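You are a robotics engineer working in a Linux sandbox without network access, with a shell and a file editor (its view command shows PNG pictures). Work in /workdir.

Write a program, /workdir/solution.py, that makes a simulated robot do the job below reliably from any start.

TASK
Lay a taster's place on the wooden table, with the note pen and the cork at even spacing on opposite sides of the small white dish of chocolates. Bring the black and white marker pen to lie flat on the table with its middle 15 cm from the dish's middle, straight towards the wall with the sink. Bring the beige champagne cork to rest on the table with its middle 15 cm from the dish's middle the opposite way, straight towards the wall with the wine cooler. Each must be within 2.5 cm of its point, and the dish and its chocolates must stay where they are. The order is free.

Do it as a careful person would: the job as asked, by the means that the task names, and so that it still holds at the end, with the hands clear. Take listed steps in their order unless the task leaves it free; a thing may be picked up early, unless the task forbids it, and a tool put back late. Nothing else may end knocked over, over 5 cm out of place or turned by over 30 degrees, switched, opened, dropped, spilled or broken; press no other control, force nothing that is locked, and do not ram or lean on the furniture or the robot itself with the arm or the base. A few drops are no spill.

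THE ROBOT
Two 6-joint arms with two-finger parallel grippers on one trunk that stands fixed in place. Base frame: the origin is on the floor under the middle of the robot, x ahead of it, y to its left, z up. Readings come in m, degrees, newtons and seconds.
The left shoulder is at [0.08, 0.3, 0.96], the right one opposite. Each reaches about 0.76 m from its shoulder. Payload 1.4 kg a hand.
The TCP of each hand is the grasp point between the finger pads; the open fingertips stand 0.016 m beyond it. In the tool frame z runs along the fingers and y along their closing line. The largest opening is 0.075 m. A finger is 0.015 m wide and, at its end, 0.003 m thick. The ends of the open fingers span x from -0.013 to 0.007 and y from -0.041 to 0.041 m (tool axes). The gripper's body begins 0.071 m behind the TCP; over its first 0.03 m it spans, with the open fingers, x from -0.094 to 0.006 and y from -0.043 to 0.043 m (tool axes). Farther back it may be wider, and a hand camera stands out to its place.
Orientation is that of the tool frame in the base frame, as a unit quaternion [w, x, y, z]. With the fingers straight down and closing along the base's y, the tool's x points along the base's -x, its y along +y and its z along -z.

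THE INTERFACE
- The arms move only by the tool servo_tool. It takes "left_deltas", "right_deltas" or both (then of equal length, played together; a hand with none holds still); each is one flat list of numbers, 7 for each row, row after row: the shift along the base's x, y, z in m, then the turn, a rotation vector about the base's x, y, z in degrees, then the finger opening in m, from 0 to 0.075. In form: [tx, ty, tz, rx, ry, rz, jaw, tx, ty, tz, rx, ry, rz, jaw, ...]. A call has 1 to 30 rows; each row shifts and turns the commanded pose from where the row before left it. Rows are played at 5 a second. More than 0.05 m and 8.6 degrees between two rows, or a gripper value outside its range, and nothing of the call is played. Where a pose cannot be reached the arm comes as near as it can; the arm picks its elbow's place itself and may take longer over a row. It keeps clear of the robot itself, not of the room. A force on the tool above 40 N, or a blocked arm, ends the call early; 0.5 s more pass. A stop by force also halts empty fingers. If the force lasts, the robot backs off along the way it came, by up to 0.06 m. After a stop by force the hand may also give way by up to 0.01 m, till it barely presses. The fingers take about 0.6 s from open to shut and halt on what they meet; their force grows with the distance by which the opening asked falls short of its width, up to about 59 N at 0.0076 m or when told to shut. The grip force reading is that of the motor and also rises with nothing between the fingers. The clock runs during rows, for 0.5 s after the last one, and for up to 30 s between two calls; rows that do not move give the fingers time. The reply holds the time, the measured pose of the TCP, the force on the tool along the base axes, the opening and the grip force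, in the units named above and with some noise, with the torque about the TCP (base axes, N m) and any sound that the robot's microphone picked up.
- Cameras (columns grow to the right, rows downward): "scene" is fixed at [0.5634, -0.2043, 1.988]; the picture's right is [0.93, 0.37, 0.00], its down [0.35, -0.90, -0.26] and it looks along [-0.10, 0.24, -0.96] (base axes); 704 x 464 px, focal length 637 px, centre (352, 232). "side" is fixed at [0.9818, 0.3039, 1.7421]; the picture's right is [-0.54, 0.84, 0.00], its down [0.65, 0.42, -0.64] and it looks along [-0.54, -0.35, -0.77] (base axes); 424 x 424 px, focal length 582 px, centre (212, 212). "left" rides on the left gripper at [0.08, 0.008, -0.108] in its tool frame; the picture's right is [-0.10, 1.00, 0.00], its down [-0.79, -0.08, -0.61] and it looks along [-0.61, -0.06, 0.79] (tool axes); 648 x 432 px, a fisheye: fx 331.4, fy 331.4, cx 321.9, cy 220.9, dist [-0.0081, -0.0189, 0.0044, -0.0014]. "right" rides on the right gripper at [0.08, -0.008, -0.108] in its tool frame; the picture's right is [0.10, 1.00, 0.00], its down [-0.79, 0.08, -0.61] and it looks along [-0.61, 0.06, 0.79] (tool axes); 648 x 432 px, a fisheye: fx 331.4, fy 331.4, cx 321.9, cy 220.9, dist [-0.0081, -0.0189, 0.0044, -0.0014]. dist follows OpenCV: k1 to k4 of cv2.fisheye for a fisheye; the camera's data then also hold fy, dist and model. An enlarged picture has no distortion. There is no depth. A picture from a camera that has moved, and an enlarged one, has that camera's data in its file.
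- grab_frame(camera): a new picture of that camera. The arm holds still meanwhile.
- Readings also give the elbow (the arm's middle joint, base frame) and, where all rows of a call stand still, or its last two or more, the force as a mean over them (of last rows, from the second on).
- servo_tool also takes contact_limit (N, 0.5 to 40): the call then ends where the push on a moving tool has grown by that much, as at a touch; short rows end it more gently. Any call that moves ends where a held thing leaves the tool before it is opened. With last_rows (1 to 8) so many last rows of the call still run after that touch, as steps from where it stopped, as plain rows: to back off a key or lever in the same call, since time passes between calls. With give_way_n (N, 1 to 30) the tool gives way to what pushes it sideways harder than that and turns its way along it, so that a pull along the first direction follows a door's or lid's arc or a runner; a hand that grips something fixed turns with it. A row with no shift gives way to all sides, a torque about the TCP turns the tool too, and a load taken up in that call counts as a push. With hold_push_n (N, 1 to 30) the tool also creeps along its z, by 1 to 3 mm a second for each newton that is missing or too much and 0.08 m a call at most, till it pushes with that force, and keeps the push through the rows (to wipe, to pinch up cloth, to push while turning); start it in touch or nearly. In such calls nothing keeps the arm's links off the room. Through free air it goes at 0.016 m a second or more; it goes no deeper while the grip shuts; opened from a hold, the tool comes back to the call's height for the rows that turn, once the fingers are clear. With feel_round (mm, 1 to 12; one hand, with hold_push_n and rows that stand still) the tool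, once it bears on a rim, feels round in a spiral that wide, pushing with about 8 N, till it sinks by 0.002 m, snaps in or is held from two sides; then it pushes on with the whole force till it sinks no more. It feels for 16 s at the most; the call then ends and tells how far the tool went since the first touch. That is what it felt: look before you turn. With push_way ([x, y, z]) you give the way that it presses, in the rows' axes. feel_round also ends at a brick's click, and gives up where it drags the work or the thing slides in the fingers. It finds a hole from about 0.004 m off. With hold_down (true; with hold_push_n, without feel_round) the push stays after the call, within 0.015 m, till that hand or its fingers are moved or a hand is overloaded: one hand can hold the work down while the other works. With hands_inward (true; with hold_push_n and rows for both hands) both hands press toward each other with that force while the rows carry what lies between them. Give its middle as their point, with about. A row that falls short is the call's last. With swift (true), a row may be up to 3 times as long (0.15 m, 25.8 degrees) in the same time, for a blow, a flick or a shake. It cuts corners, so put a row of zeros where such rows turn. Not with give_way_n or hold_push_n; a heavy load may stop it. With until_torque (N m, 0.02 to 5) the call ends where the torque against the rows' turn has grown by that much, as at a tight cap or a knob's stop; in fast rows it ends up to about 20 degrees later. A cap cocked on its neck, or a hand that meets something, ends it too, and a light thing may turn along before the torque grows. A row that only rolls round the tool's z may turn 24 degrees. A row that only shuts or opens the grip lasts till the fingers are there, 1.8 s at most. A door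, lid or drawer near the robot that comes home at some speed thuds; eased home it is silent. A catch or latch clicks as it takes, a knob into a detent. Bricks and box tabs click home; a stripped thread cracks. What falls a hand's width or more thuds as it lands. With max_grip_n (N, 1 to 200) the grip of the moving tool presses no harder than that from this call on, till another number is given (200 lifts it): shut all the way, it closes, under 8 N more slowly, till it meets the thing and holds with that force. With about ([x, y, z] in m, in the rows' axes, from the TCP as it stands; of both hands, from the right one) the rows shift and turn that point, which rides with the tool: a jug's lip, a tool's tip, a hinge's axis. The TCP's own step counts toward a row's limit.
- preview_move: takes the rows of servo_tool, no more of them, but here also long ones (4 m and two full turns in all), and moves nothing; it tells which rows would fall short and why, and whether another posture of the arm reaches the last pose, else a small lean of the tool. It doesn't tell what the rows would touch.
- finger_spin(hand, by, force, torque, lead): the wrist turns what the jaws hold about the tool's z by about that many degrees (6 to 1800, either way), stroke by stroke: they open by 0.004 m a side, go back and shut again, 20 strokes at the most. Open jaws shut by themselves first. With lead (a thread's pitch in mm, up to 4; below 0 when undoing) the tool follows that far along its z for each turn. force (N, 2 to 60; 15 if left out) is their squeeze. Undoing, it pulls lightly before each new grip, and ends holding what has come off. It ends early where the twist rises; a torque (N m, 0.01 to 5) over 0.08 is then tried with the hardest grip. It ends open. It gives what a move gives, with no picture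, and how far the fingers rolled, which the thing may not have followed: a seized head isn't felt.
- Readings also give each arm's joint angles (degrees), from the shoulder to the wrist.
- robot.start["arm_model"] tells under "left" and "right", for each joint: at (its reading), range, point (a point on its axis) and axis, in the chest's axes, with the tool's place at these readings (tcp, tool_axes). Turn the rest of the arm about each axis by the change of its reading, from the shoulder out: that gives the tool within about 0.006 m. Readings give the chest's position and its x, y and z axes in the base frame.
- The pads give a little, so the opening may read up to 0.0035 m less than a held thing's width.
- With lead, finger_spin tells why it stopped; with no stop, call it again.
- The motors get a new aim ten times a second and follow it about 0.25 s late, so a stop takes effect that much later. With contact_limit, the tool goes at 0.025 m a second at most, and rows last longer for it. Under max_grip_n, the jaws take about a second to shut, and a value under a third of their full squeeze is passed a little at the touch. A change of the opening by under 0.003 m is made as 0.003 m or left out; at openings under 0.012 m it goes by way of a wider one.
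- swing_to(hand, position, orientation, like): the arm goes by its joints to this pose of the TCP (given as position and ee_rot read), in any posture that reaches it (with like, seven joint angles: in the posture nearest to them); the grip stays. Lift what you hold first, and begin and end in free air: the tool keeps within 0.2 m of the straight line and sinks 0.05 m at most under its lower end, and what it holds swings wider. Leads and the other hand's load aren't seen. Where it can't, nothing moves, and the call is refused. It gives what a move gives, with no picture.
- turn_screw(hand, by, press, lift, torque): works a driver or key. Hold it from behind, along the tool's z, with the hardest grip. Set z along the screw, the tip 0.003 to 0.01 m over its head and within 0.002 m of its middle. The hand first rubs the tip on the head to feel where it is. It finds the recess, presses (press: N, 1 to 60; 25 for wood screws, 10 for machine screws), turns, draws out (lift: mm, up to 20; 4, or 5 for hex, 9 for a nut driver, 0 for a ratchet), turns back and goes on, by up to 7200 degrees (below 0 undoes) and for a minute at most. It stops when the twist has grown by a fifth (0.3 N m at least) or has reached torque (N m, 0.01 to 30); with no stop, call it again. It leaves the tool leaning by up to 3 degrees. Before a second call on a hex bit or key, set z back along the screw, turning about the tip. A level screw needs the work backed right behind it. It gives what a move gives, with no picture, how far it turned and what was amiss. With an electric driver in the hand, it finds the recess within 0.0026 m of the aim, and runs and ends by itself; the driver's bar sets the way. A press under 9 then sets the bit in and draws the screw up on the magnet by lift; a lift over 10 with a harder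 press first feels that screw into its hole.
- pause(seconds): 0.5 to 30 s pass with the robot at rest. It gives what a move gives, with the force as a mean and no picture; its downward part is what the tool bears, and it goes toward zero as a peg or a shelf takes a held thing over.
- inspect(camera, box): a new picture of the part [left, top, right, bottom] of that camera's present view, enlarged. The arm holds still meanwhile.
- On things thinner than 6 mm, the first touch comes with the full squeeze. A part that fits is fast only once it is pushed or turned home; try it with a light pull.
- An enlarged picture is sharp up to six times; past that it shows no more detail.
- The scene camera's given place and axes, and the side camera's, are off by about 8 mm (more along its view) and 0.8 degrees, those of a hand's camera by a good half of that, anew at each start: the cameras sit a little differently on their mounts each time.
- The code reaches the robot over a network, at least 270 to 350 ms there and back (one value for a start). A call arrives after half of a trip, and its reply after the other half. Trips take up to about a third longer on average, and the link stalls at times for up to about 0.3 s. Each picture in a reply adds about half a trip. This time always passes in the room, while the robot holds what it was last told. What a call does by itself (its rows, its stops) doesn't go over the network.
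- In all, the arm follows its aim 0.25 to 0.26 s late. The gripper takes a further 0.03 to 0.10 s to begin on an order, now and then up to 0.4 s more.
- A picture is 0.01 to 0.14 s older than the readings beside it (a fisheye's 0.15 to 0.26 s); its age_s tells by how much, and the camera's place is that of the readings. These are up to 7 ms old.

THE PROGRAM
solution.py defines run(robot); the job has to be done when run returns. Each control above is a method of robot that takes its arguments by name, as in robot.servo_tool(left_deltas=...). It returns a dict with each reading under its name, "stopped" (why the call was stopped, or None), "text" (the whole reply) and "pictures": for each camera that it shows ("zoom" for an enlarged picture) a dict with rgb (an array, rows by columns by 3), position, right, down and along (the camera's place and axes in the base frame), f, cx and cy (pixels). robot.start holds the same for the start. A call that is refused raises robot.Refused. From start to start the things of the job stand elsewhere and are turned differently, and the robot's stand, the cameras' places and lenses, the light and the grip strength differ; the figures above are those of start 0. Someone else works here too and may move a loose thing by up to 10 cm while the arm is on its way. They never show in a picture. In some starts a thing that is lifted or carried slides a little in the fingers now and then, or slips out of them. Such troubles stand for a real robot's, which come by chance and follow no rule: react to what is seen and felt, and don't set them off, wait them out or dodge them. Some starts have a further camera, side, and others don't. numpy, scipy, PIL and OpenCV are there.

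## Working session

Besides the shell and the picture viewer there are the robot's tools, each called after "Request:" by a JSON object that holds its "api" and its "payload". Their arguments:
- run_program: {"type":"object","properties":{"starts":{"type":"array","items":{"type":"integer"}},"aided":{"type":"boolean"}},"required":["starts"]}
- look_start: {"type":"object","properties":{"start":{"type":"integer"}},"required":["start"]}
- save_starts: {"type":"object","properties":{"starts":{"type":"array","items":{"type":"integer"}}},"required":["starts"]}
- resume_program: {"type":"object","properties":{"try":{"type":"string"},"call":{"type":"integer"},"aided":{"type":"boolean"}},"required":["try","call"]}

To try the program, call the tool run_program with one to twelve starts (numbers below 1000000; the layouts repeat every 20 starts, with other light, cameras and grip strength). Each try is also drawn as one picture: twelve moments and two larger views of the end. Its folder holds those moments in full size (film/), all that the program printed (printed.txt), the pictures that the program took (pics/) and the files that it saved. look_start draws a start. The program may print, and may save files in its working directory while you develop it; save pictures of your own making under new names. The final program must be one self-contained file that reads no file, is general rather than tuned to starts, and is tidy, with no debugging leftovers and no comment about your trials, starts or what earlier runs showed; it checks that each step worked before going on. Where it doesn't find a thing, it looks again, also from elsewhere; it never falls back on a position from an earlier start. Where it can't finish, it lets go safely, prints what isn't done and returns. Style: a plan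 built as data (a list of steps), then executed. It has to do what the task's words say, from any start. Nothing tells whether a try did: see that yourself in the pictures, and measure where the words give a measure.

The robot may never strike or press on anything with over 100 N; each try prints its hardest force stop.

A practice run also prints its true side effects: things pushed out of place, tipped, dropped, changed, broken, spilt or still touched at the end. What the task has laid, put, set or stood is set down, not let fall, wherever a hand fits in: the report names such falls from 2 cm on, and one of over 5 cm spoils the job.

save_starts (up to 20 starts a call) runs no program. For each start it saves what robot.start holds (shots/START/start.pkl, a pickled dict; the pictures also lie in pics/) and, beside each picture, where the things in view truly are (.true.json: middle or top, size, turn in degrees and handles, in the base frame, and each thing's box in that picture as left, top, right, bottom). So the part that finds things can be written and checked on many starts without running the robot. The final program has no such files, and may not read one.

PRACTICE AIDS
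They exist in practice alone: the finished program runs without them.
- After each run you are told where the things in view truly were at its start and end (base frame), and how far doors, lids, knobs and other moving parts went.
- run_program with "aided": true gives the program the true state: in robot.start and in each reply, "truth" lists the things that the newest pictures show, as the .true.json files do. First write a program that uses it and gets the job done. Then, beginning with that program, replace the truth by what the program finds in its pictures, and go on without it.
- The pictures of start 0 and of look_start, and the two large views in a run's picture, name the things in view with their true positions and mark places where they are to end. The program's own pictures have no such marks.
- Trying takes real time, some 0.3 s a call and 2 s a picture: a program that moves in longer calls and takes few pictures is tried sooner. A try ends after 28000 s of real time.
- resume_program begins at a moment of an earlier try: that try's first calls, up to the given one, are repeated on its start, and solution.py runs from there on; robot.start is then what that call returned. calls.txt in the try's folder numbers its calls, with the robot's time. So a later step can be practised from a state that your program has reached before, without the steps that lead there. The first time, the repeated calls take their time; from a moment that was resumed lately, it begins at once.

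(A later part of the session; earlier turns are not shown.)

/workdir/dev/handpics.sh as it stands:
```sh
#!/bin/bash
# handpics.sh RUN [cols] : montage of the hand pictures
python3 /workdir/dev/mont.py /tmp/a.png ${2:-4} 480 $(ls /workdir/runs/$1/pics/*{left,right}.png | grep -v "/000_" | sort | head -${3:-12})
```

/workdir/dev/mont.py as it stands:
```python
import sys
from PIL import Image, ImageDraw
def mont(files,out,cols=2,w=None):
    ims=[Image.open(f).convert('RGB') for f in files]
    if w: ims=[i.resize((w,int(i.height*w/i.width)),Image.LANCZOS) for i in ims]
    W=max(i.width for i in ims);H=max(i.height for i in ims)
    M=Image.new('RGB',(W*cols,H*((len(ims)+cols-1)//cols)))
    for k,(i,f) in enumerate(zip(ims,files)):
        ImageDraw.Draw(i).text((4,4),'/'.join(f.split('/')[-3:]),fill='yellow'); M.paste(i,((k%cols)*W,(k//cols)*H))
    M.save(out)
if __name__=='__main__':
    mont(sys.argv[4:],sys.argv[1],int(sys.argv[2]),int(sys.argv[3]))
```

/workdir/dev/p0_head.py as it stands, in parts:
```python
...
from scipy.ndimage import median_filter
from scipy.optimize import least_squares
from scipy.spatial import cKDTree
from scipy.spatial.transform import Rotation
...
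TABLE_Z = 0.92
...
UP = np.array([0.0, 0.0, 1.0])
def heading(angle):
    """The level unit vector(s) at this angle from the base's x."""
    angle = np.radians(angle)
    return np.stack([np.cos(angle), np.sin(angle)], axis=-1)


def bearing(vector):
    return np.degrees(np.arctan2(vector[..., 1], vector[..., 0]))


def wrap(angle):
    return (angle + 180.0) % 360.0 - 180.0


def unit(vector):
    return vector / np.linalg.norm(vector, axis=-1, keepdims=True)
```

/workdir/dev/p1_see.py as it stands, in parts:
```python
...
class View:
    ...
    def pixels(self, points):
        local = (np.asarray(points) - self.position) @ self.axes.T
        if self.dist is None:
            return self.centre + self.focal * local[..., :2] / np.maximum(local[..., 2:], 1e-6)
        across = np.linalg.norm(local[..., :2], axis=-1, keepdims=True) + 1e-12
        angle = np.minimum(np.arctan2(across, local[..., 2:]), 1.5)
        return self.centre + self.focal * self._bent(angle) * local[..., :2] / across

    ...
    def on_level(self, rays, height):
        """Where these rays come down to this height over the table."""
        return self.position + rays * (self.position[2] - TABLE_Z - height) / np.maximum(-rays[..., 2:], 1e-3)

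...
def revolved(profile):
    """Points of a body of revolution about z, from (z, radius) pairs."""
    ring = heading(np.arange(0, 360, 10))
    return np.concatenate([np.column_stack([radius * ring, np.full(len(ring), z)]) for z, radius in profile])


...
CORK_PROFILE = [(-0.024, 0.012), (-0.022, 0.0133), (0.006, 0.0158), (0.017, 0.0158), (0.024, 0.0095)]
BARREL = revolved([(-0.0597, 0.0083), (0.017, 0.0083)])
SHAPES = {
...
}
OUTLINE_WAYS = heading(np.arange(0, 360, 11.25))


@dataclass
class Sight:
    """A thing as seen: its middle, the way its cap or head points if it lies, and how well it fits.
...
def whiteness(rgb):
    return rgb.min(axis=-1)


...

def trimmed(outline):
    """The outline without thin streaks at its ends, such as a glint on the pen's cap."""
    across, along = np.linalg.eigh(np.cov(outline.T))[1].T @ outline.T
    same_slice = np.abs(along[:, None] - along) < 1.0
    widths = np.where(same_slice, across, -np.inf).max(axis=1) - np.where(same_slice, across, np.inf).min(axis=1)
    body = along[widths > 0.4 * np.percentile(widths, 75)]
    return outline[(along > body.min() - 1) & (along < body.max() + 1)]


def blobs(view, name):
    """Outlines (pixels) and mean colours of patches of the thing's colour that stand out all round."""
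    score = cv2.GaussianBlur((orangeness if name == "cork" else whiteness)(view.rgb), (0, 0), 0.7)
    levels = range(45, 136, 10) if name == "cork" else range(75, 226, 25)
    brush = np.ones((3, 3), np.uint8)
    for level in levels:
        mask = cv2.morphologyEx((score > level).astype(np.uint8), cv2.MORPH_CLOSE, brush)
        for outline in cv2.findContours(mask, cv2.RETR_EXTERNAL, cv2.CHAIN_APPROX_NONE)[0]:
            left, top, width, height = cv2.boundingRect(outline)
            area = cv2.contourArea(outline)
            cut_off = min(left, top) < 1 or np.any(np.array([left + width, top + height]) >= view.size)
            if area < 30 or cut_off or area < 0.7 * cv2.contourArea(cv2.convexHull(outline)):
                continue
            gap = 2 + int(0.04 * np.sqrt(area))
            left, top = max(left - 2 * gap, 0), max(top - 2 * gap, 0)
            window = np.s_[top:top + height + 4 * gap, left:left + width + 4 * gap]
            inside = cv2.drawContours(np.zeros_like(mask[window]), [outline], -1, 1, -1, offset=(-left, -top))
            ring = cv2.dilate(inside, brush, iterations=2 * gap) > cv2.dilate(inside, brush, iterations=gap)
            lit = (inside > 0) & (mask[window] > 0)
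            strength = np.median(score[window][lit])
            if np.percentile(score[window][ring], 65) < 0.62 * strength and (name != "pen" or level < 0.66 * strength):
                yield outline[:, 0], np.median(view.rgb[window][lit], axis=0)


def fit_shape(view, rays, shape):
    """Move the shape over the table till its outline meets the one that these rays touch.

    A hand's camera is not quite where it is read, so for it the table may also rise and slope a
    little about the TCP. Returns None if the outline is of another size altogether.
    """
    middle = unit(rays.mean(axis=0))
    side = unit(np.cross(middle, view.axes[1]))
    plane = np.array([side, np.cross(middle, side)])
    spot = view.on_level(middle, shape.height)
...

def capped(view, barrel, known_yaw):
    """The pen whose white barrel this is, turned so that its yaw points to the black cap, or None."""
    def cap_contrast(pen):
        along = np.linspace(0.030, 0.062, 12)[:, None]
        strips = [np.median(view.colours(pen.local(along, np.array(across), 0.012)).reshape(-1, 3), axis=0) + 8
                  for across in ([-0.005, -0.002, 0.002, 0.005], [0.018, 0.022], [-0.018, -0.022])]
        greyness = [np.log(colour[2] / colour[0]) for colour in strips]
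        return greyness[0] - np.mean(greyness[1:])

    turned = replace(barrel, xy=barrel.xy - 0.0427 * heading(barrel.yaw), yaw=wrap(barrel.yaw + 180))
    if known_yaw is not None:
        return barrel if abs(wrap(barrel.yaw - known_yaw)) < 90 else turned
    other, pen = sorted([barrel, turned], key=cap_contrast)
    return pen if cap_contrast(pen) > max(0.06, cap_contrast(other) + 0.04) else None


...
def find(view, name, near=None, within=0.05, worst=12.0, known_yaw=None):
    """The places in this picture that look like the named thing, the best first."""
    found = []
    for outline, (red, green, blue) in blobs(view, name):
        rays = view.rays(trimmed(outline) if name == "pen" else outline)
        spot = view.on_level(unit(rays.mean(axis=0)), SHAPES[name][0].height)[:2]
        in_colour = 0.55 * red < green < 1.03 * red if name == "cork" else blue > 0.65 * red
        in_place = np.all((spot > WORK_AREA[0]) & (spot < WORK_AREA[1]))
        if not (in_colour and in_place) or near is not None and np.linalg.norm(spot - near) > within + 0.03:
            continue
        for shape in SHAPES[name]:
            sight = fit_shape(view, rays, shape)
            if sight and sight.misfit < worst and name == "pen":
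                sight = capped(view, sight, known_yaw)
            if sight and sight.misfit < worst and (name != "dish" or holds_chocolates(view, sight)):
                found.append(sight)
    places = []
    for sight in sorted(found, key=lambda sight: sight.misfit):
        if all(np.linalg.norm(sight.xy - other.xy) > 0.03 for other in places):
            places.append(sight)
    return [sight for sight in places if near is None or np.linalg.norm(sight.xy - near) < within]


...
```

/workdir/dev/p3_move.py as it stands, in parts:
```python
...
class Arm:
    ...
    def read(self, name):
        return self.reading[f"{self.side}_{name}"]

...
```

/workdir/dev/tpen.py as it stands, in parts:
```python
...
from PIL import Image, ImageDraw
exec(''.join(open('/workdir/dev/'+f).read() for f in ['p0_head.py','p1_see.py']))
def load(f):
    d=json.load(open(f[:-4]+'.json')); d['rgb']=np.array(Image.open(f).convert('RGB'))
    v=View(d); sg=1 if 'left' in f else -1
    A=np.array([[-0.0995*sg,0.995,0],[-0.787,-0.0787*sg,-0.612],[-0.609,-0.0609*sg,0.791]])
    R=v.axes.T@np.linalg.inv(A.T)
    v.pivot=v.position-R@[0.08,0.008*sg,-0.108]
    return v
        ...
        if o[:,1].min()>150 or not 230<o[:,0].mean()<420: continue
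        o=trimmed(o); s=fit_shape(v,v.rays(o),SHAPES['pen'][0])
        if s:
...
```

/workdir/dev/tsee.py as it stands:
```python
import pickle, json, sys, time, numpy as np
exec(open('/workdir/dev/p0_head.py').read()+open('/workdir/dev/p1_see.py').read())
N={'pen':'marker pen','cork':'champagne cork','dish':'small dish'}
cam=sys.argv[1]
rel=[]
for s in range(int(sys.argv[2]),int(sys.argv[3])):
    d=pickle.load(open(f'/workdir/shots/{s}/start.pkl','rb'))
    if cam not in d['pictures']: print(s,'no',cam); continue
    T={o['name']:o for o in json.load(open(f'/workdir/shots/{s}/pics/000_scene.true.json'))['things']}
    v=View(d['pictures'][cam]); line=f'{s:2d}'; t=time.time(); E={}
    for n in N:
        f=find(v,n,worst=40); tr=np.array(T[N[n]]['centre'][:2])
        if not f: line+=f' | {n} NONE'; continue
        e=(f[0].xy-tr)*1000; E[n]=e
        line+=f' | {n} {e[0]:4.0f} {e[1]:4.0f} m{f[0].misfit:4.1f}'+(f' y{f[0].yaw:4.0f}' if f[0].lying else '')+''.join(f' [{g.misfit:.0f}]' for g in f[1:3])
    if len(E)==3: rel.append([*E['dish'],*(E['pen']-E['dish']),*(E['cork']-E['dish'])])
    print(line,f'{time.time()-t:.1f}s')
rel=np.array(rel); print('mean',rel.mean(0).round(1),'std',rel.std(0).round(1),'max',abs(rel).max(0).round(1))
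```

View /tmp/a.png

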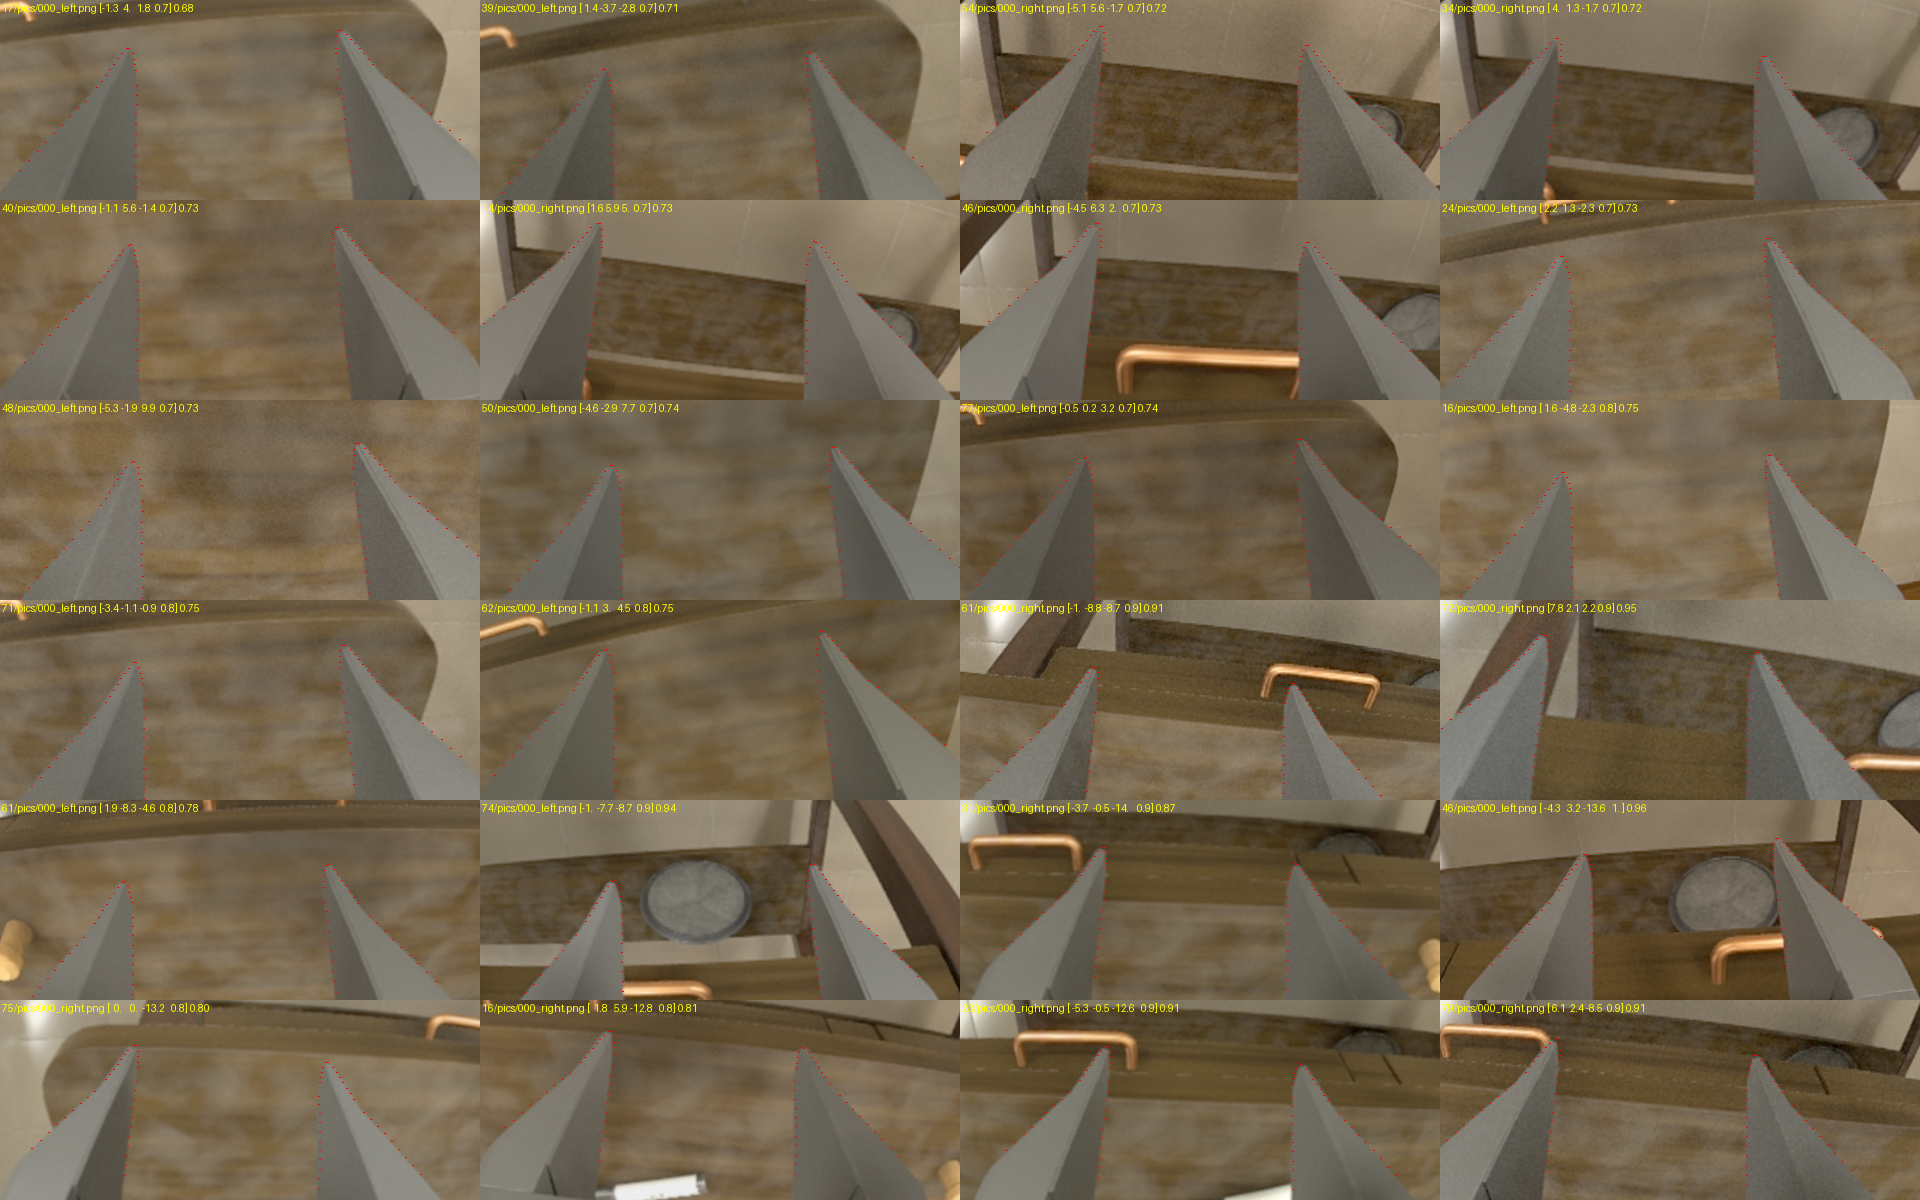

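```bash
cd /workdir/dev; cp p1_see.py /tmp/p1_old.py; python3 - <<'E'
p=open('p1_see.py').read()
a=p.index('def trimmed('); b=p.index('def blobs(')
p=p[:a]+p[b:]
a=p.index('def fit_shape('); b=p.index('def capped(')
p=p[:a]+'''def fit_shape(view, outline, shape):
    """Move the shape over the table till its edge lies on this outline, glints that stick out aside.

    A hand is not quite turned as it is read, so for its camera the table may also rise and slope a
    little about the TCP. Returns None if the outline is of another size altogether.
    """
    rays = view.rays(outline)
    spot = view.on_level(unit(rays.mean(axis=0)), shape.height)
    noise = np.hypot(0.0005 * view.focal / np.linalg.norm(spot - view.position), 0.3)
    on_hand = view.pivot is not None
    pivot = view.pivot if on_hand else spot
    slack = np.array([0.006, 0.06, 0.06]) * (1.0 if on_hand else 0.01)

    def placed(state, points):
        rise, *slope = state[4:] * slack
        points = Rotation.from_rotvec(state[2] * UP).apply(points) + [state[0], state[1], TABLE_Z + rise]
        return Rotation.from_rotvec([*slope, 0]).apply(points - pivot) + pivot

    def edge(state):
        points = placed(state, shape.points)
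        if shape.normals is None:
            return shape.points[np.argmax(view.pixels(points) @ OUTLINE_WAYS.T, axis=0)]
        facing = np.sum(Rotation.from_rotvec(state[2] * UP).apply(shape.normals) * unit(view.position - points), axis=1)
        at_end = np.isin(shape.points[:, 0].round(4), np.round(BARREL_ENDS, 4))
        return shape.points[np.where(at_end, facing > 0.4 * facing.max(), np.abs(facing) < 0.09 * facing.max())]

    def residuals(state, points):
        inside = [cv2.pointPolygonTest(outline, tuple(pixel), True) for pixel in view.pixels(placed(state, points))]
        return np.concatenate([(inside - state[3] + 0.5) / noise * np.sqrt(8 / len(points)), state[3:]])

    long_way = np.linalg.eigh(np.cov(view.on_level(rays, shape.height)[:, :2].T))[1][:, 1]
    fits = []
    for yaw in bearing(long_way) + np.array([0, 180] if shape.lying and shape.normals is None else [0]):
        state = np.array([*(spot[:2] - shape.points[:, 0].mean() * heading(yaw)), np.radians(yaw), 0, 0, 0, 0])
        if 0.7 < girth(outline) / girth(view.pixels(placed(state, shape.points))) < 1.5:
            for _ in range(2):
                fit = least_squares(residuals, state, x_scale=[0.002, 0.002, 0.1, 1, 1, 1, 1], args=[edge(state)],
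                                    diff_step=None, loss="soft_l1", ftol=1e-3, max_nfev=12)
                state = fit.x
            fits.append(fit)
    if not fits:
        return None
    best = min(fits, key=lambda fit: fit.cost)
    return Sight(best.x[:2], wrap(np.degrees(best.x[2])), shape.lying, best.x[4] * slack[0], best.cost + shape.doubt)


'''+p[b:]
p=p.replace('''def blobs(view, name):''','''def girth(pixels):
    return np.ptp(pixels @ OUTLINE_WAYS.T, axis=0).mean()


def blobs(view, name):''')
p=p.replace("BARREL = revolved([(-0.0597, 0.0083), (0.017, 0.0083)])","BARREL_ENDS = (-0.0597, 0.017)\nBARREL = revolved([(along, 0.0083) for along in np.linspace(*BARREL_ENDS, 11)])")
p=p.replace('''        rays = view.rays(trimmed(outline) if name == "pen" else outline)
        spot = view.on_level(unit(rays.mean(axis=0))''','''        spot = view.on_level(unit(view.rays(outline).mean(axis=0))''')
p=p.replace("fit_shape(view, rays, shape)\n            if sight","fit_shape(view, outline, shape)\n            if sight")
p=p.replace("(inside - state[3] + 0.5)","(np.array(inside) - state[3] + 0.5)")
open('p1_see.py','w').write(p)
p=open('tpen.py').read()
p=p.replace("o=trimmed(o); s=fit_shape(v,v.rays(o)","s=fit_shape(v,o")
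open('tpen.py','w').write(p)
E
cd ..; python3 dev/tpen.py runs/008_start0/pics/{055,063,082,138}_right.png runs/009_start6/pics/{047,053,072}_right.png
```

```text
runs/008_start0/pics/055_right.png tcp [ 0.5005 -0.0843  1.0055]
    214 [219. 217. 203.] [ 0.5377 -0.1421] 114.0 0.0 44.2
    212 [221. 219. 205.] [ 0.5371 -0.1417] 113.9 -0.0 44.9
    207 [222. 220. 207.] [ 0.5384 -0.141 ] 113.8 -0.0044 17.6
runs/008_start0/pics/063_right.png tcp [ 0.5391 -0.1488  0.958 ]
    329 [205. 202. 180.] [ 0.5376 -0.1388] 114.7 0.0 16.3
    322 [208. 205. 183.] [ 0.5364 -0.1394] 112.2 0.0004 9.0
runs/008_start0/pics/082_right.png tcp [ 0.5332 -0.1316  0.9573]
    271 [225. 222. 202.] [ 0.535 -0.137] 111.5 -0.0 6.4
    265 [227. 224. 205.] [ 0.5354 -0.1372] 112.1 -0.0001 7.2
    262 [229. 226. 207.] [ 0.5363 -0.1362] 114.2 -0.0001 15.5
runs/008_start0/pics/138_right.png tcp [ 0.6013 -0.1537  1.0064]
    194 [227. 224. 208.] [ 0.6726 -0.1302] -170.4 -0.0002 11.9
    151 [229. 226. 210.] [ 0.6695 -0.1302] -168.5 0.0 3.4
    145 [230. 227. 212.] [ 0.6693 -0.1301] -168.4 0.0 4.7
runs/009_start6/pics/047_right.png tcp [ 0.4724 -0.0788  1.0048]
    205 [250. 244. 242.] [ 0.533  -0.1533] 114.4 -0.0001 48.7
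    199 [251. 246. 244.] [ 0.5337 -0.155 ] 114.6 0.0 56.1
runs/009_start6/pics/053_right.png tcp [ 0.5094 -0.1169  0.9691]
runs/009_start6/pics/072_right.png tcp [ 0.5034 -0.1022  0.9718]
```

```bash
cd /workdir/dev; python3 - <<'E'
p=open('p1_see.py').read()
a=p.index('            for _ in range(2):\n                fit = least_squares'); b=p.index('def capped(')
p=p[:a]+'''            for _ in range(12):
                points = edge(state)
                errors = residuals(state, points)
                slopes = np.array([residuals(state + nudge, points) - errors for nudge in np.diag(FIT_NUDGES)])
                trusted = slopes / np.sqrt(1 + errors ** 2)
                change = np.linalg.solve(trusted @ slopes.T + 1e-4 * np.eye(len(state)), -trusted @ errors)
                state = state + FIT_NUDGES * change / max(1, np.abs(change).max() / 25)
            misfit = np.sum(np.sqrt(1 + residuals(state, edge(state)) ** 2) - 1) + shape.doubt
            fits.append(Sight(state[:2], wrap(np.degrees(state[2])), shape.lying, state[4] * slack[0], misfit))
    return min(fits, key=lambda fit: fit.misfit, default=None)


'''+p[b:]
p=p.replace("OUTLINE_WAYS = heading(np.arange(0, 360, 11.25))\n","OUTLINE_WAYS = heading(np.arange(0, 360, 11.25))\nFIT_NUDGES = np.array([0.0003, 0.0003, 0.01, 0.1, 0.05, 0.05, 0.05])    # x, y, yaw, blur, rise, two slopes\n")
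open('p1_see.py','w').write(p)
p=open('p0_head.py').read()
p=p.replace("from scipy.optimize import least_squares\n","")
open('p0_head.py','w').write(p)
E
cd ..; python3 dev/tpen.py runs/008_start0/pics/{055,063,082,138}_right.png runs/009_start6/pics/{047,053,072}_right.png;  python3 dev/tsee.py scene 0 24 | cut -c1-170
```

```text
runs/008_start0/pics/055_right.png tcp [ 0.5005 -0.0843  1.0055]
    214 [219. 217. 203.] [ 0.537  -0.1351] 111.5 0.0002 1.6
    212 [221. 219. 205.] [ 0.5387 -0.135 ] 111.7 0.0004 1.6
    207 [222. 220. 207.] [ 0.5391 -0.1379] 111.5 -0.0016 1.5
runs/008_start0/pics/063_right.png tcp [ 0.5391 -0.1488  0.958 ]
    329 [205. 202. 180.] [ 0.5435 -0.1433] 111.2 -0.0039 1.8
    322 [208. 205. 183.] [ 0.5457 -0.1464] 110.6 -0.0058 1.3
runs/008_start0/pics/082_right.png tcp [ 0.5332 -0.1316  0.9573]
    271 [225. 222. 202.] [ 0.542 -0.143] 111.1 -0.004 2.2
    265 [227. 224. 205.] [ 0.5427 -0.145 ] 110.7 -0.0051 1.1
    262 [229. 226. 207.] [ 0.5451 -0.1442] 110.9 -0.0048 1.7
runs/008_start0/pics/138_right.png tcp [ 0.6013 -0.1537  1.0064]
    194 [227. 224. 208.] [ 0.6798 -0.1258] -168.5 -0.0041 2.5
    151 [229. 226. 210.] [ 0.6795 -0.1262] -168.5 -0.0033 0.7
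    145 [230. 227. 212.] [ 0.6806 -0.1248] -168.6 -0.0036 0.9
runs/009_start6/pics/047_right.png tcp [ 0.4724 -0.0788  1.0048]
    205 [250. 244. 242.] [ 0.5728 -0.1928] 115.6 -0.0002 26.8
    199 [251. 246. 244.] [ 0.5657 -0.1838] 114.4 -0.0028 28.3
runs/009_start6/pics/053_right.png tcp [ 0.5094 -0.1169  0.9691]
runs/009_start6/pics/072_right.png tcp [ 0.5034 -0.1022  0.9718]
 0 | pen    7    1 m 3.3 y -71 | cork    6    5 m 3.8 [9] [9] | dish    7    2 m 1.4 0.7s
 1 | pen   -2   -9 m 1.9 y -70 | cork   -0   -9 m 0.9 [9] [10] | dish   -3  -10 m 1.0 1.0s
 2 | pen   -3   19 m 1.6 y -71 | cork   -2   15 m 0.9 [8] [10] | dish   -5   18 m 0.9 1.0s
 3 | pen    1    1 m 4.8 y -70 | cork   -4    1 m 4.9 [8] [9] | dish   -3    4 m 0.9 1.2s
 4 | pen    7    2 m 3.4 y -69 | cork    4   -1 m 1.7 [5] [7] | dish    2    1 m 0.9 0.9s
 5 | pen    1  -14 m 1.6 y -69 | cork   -4  -16 m 4.2 [8] [8] | dish   -3  -14 m 1.0 0.8s
 6 | pen    2    3 m 2.4 y -70 | cork    3    6 m 1.7 [9] [10] | dish    1    3 m 0.7 0.7s
 7 | pen  -13    2 m 4.1 y -69 | cork  -17    5 m 1.9 [5] [7] | dish  -15    4 m 0.8 1.0s
 8 | pen   11    1 m 4.9 y -70 | cork   13    6 m 1.7 [8] [8] | dish   14    2 m 1.4 1.1s
 9 | pen    9   -2 m 1.3 y -69 | cork    6   -7 m 1.5 [8] [9] | dish    4   -4 m 1.0 0.7s
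10 | pen   -1    3 m 4.3 y -70 | cork   -1    4 m 3.9 [6] [7] | dish   -2    3 m 1.2 1.3s
11 | pen   16  -13 m 3.8 y -71 | cork   14  -12 m 1.8 [6] [7] | dish   15  -12 m 1.0 0.9s
12 | pen   -1    4 m 2.8 y -71 | cork   -0    9 m 3.6 | dish   -0    5 m 0.9 0.4s
13 | pen   12    2 m 3.4 y -70 | cork   10    8 m 3.2 [7] [7] | dish   14    5 m 1.7 1.0s
14 | pen   -2   26 m 2.7 y -70 | cork   -3   29 m 2.6 [8] [10] | dish   -2   25 m 1.4 1.0s
15 | pen   20   19 m 4.0 y -71 | cork   20   21 m 1.6 [10] | dish   20   18 m 1.1 0.5s
16 | pen   14   16 m 1.6 y -70 | cork   15   15 m 0.8 [10] [10] | dish   14   15 m 1.3 0.9s
17 | pen   -1  -13 m 1.7 y -70 | cork   -4  -14 m 0.6 | dish   -3  -13 m 0.9 0.3s
18 | pen    1   14 m 2.9 y -70 | cork    0   18 m 2.5 [6] [7] | dish    1   16 m 1.1 1.3s
19 | pen  -20  -16 m 4.3 y -70 | cork  -22  -13 m 1.1 [5] [7] | dish  -21  -13 m 0.8 1.3s
20 | pen   -3    0 m 2.5 y -70 | cork   -5   -1 m 0.8 | dish   -6    1 m 0.9 0.3s
21 | pen    2   -3 m 4.0 y -70 | cork   -2   -4 m 0.7 | dish    0   -2 m 1.1 0.3s
22 | pen   -5  -18 m 4.1 y -70 | cork   -9  -18 m 3.5 | dish   -6  -16 m 1.0 0.3s
23 | pen   22   -7 m 6.1 y -70 | cork   17  -10 m 3.9 | dish   17   -8 m 1.1 0.4s
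mean [ 1.7  1.2  1.3 -0.5 -0.3  0.3] std [ 9.8 11.   2.1  1.5  1.7  2.2] max [20.6 25.5  5.1  3.   4.2  4. ]
```

```bash
cd /workdir; python3 - <<'E'
import sys; sys.path.insert(0,'dev')
from tpen import *
M=Image.new('RGB',(1920,960))
for k,f in enumerate(['047','053','072']):
    f=f'runs/009_start6/pics/{f}_right.png'; v=load(f)
    S=4; box=(200,40,360,200)
    im=Image.open(f).convert('RGB').crop(box).resize((640,640),Image.BICUBIC); D=ImageDraw.Draw(im)
    sc=cv2.GaussianBlur(whiteness(v.rgb),(0,0),0.7)
    for lv,col in ((100,'blue'),(125,'green'),(150,'red'),(175,'orange')):
        m=cv2.morphologyEx((sc>lv).astype(np.uint8),cv2.MORPH_CLOSE,np.ones((3,3)))
        for o in cv2.findContours(m,cv2.RETR_EXTERNAL,cv2.CHAIN_APPROX_NONE)[0]:
            for p in o[:,0]: q=(p+.5-box[:2])*S; D.rectangle([q[0],q[1],q[0]+1,q[1]+1],fill=col)
    M.paste(im,(640*k,0))
    print([(len(o),o.mean(0).round()) for o,c in blobs(v,'pen') if o[:,1].min()<150 and 200<o[:,0].mean()<400])
M.crop((0,0,1920,640)).save('/tmp/a.png')
E
```

```text
[(205, array([308., 121.])), (199, array([308., 121.]))]
[(282, array([303., 154.]))]
[]
```

View /tmp/a.png

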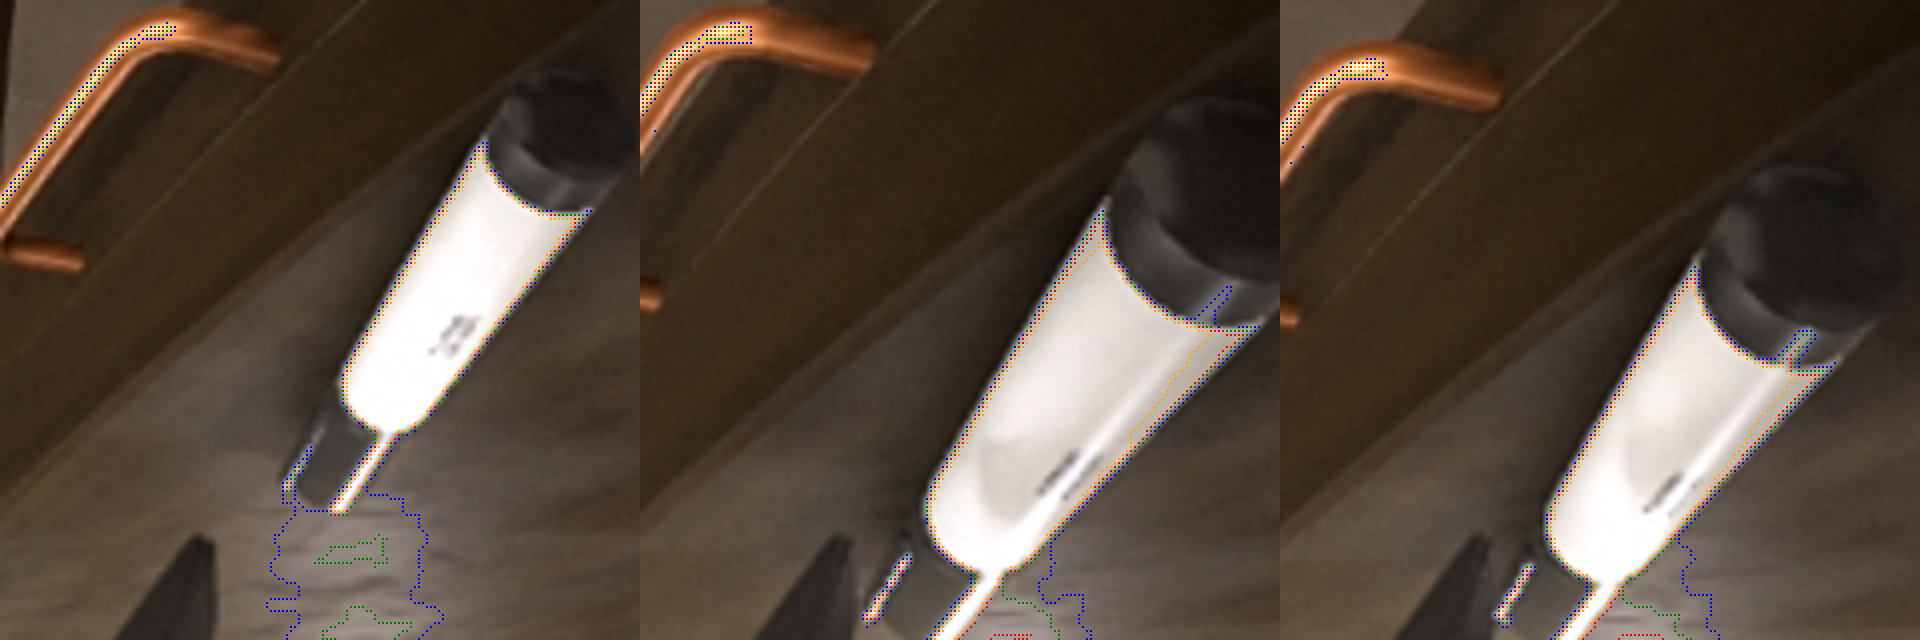

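```bash
cd /workdir; grep -E "hand cork|^cork|step (hover|home|regi)|plan cork" runs/009_start3/printed.txt | head -24 | cut -c1-170; dev/handpics.sh 009_start3 4 8
```

```text
   plan cork ('right', Grip(tilt=58, twist=-130, lean=0, offset=0, opening=0.075, cost=0.81), [0.7083, -0.1045, 0.957, 16.78, 58.0, 0.0], 2, np.float64(10.3))
  step hover cork
  step register cork
   hand cork xy[0.5575, -0.1081] yaw155 up rise3 m1.5 bias [0.0, 0.0]
   plan cork ('right', Grip(tilt=56, twist=-130, lean=0, offset=0, opening=0.075, cost=0.6400000000000001), [0.7042, -0.1148, 0.9597, 16.0371, 56.0, 0.0], 2, np.float64(7
  step hover cork
  step home_in cork
   hand cork xy[0.5575, -0.1081] yaw155 up rise3 m1.5 bias [-0.0041, -0.0105]
cork: the hand's camera doesn't show the cork as it was seen before
   plan cork ('right', Grip(tilt=56, twist=-120, lean=0, offset=0, opening=0.075, cost=0.6400000000000001), [0.7042, -0.1149, 0.957, 16.0338, 56.0, 0.0], 2, np.float64(6.
  step hover cork
  step register cork
   hand cork xy[0.5552, -0.1069] yaw141 up rise3 m1.7 bias [-0.0041, -0.0105]
   plan cork ('right', Grip(tilt=56, twist=-120, lean=0, offset=0, opening=0.075, cost=0.6400000000000001), [0.702, -0.1137, 0.9601, 16.1811, 56.0, 0.0], 2, np.float64(6.
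  step hover cork
  step home_in cork
   hand cork xy[0.56, -0.1022] yaw141 up rise3 m2.8 bias [-0.0063, -0.0093]
   plan cork ('right', Grip(tilt=56, twist=-120, lean=0, offset=0, opening=0.075, cost=0.6400000000000001), [0.7032, -0.1103, 0.9596, 16.4294, 56.0, 0.0], 2, np.float64(9
   plan cork ('right', Grip(tilt=58, twist=-110, lean=0, offset=0, opening=0.075, cost=0.81), [0.7106, -0.1079, 0.957, 16.4472, 58.0, 0.0], 2, np.float64(8.6))
  step hover cork
  step register cork
   hand cork xy[0.6983, -0.1127] yaw127 up rise4 m1.5 bias [-0.0015, -0.0046]
   plan cork ('right', Grip(tilt=56, twist=-110, lean=0, offset=0, opening=0.075, cost=0.6400000000000001), [0.7018, -0.1135, 0.9608, 16.2043, 56.0, 0.0], 2, np.float64(7
  step hover cork
```

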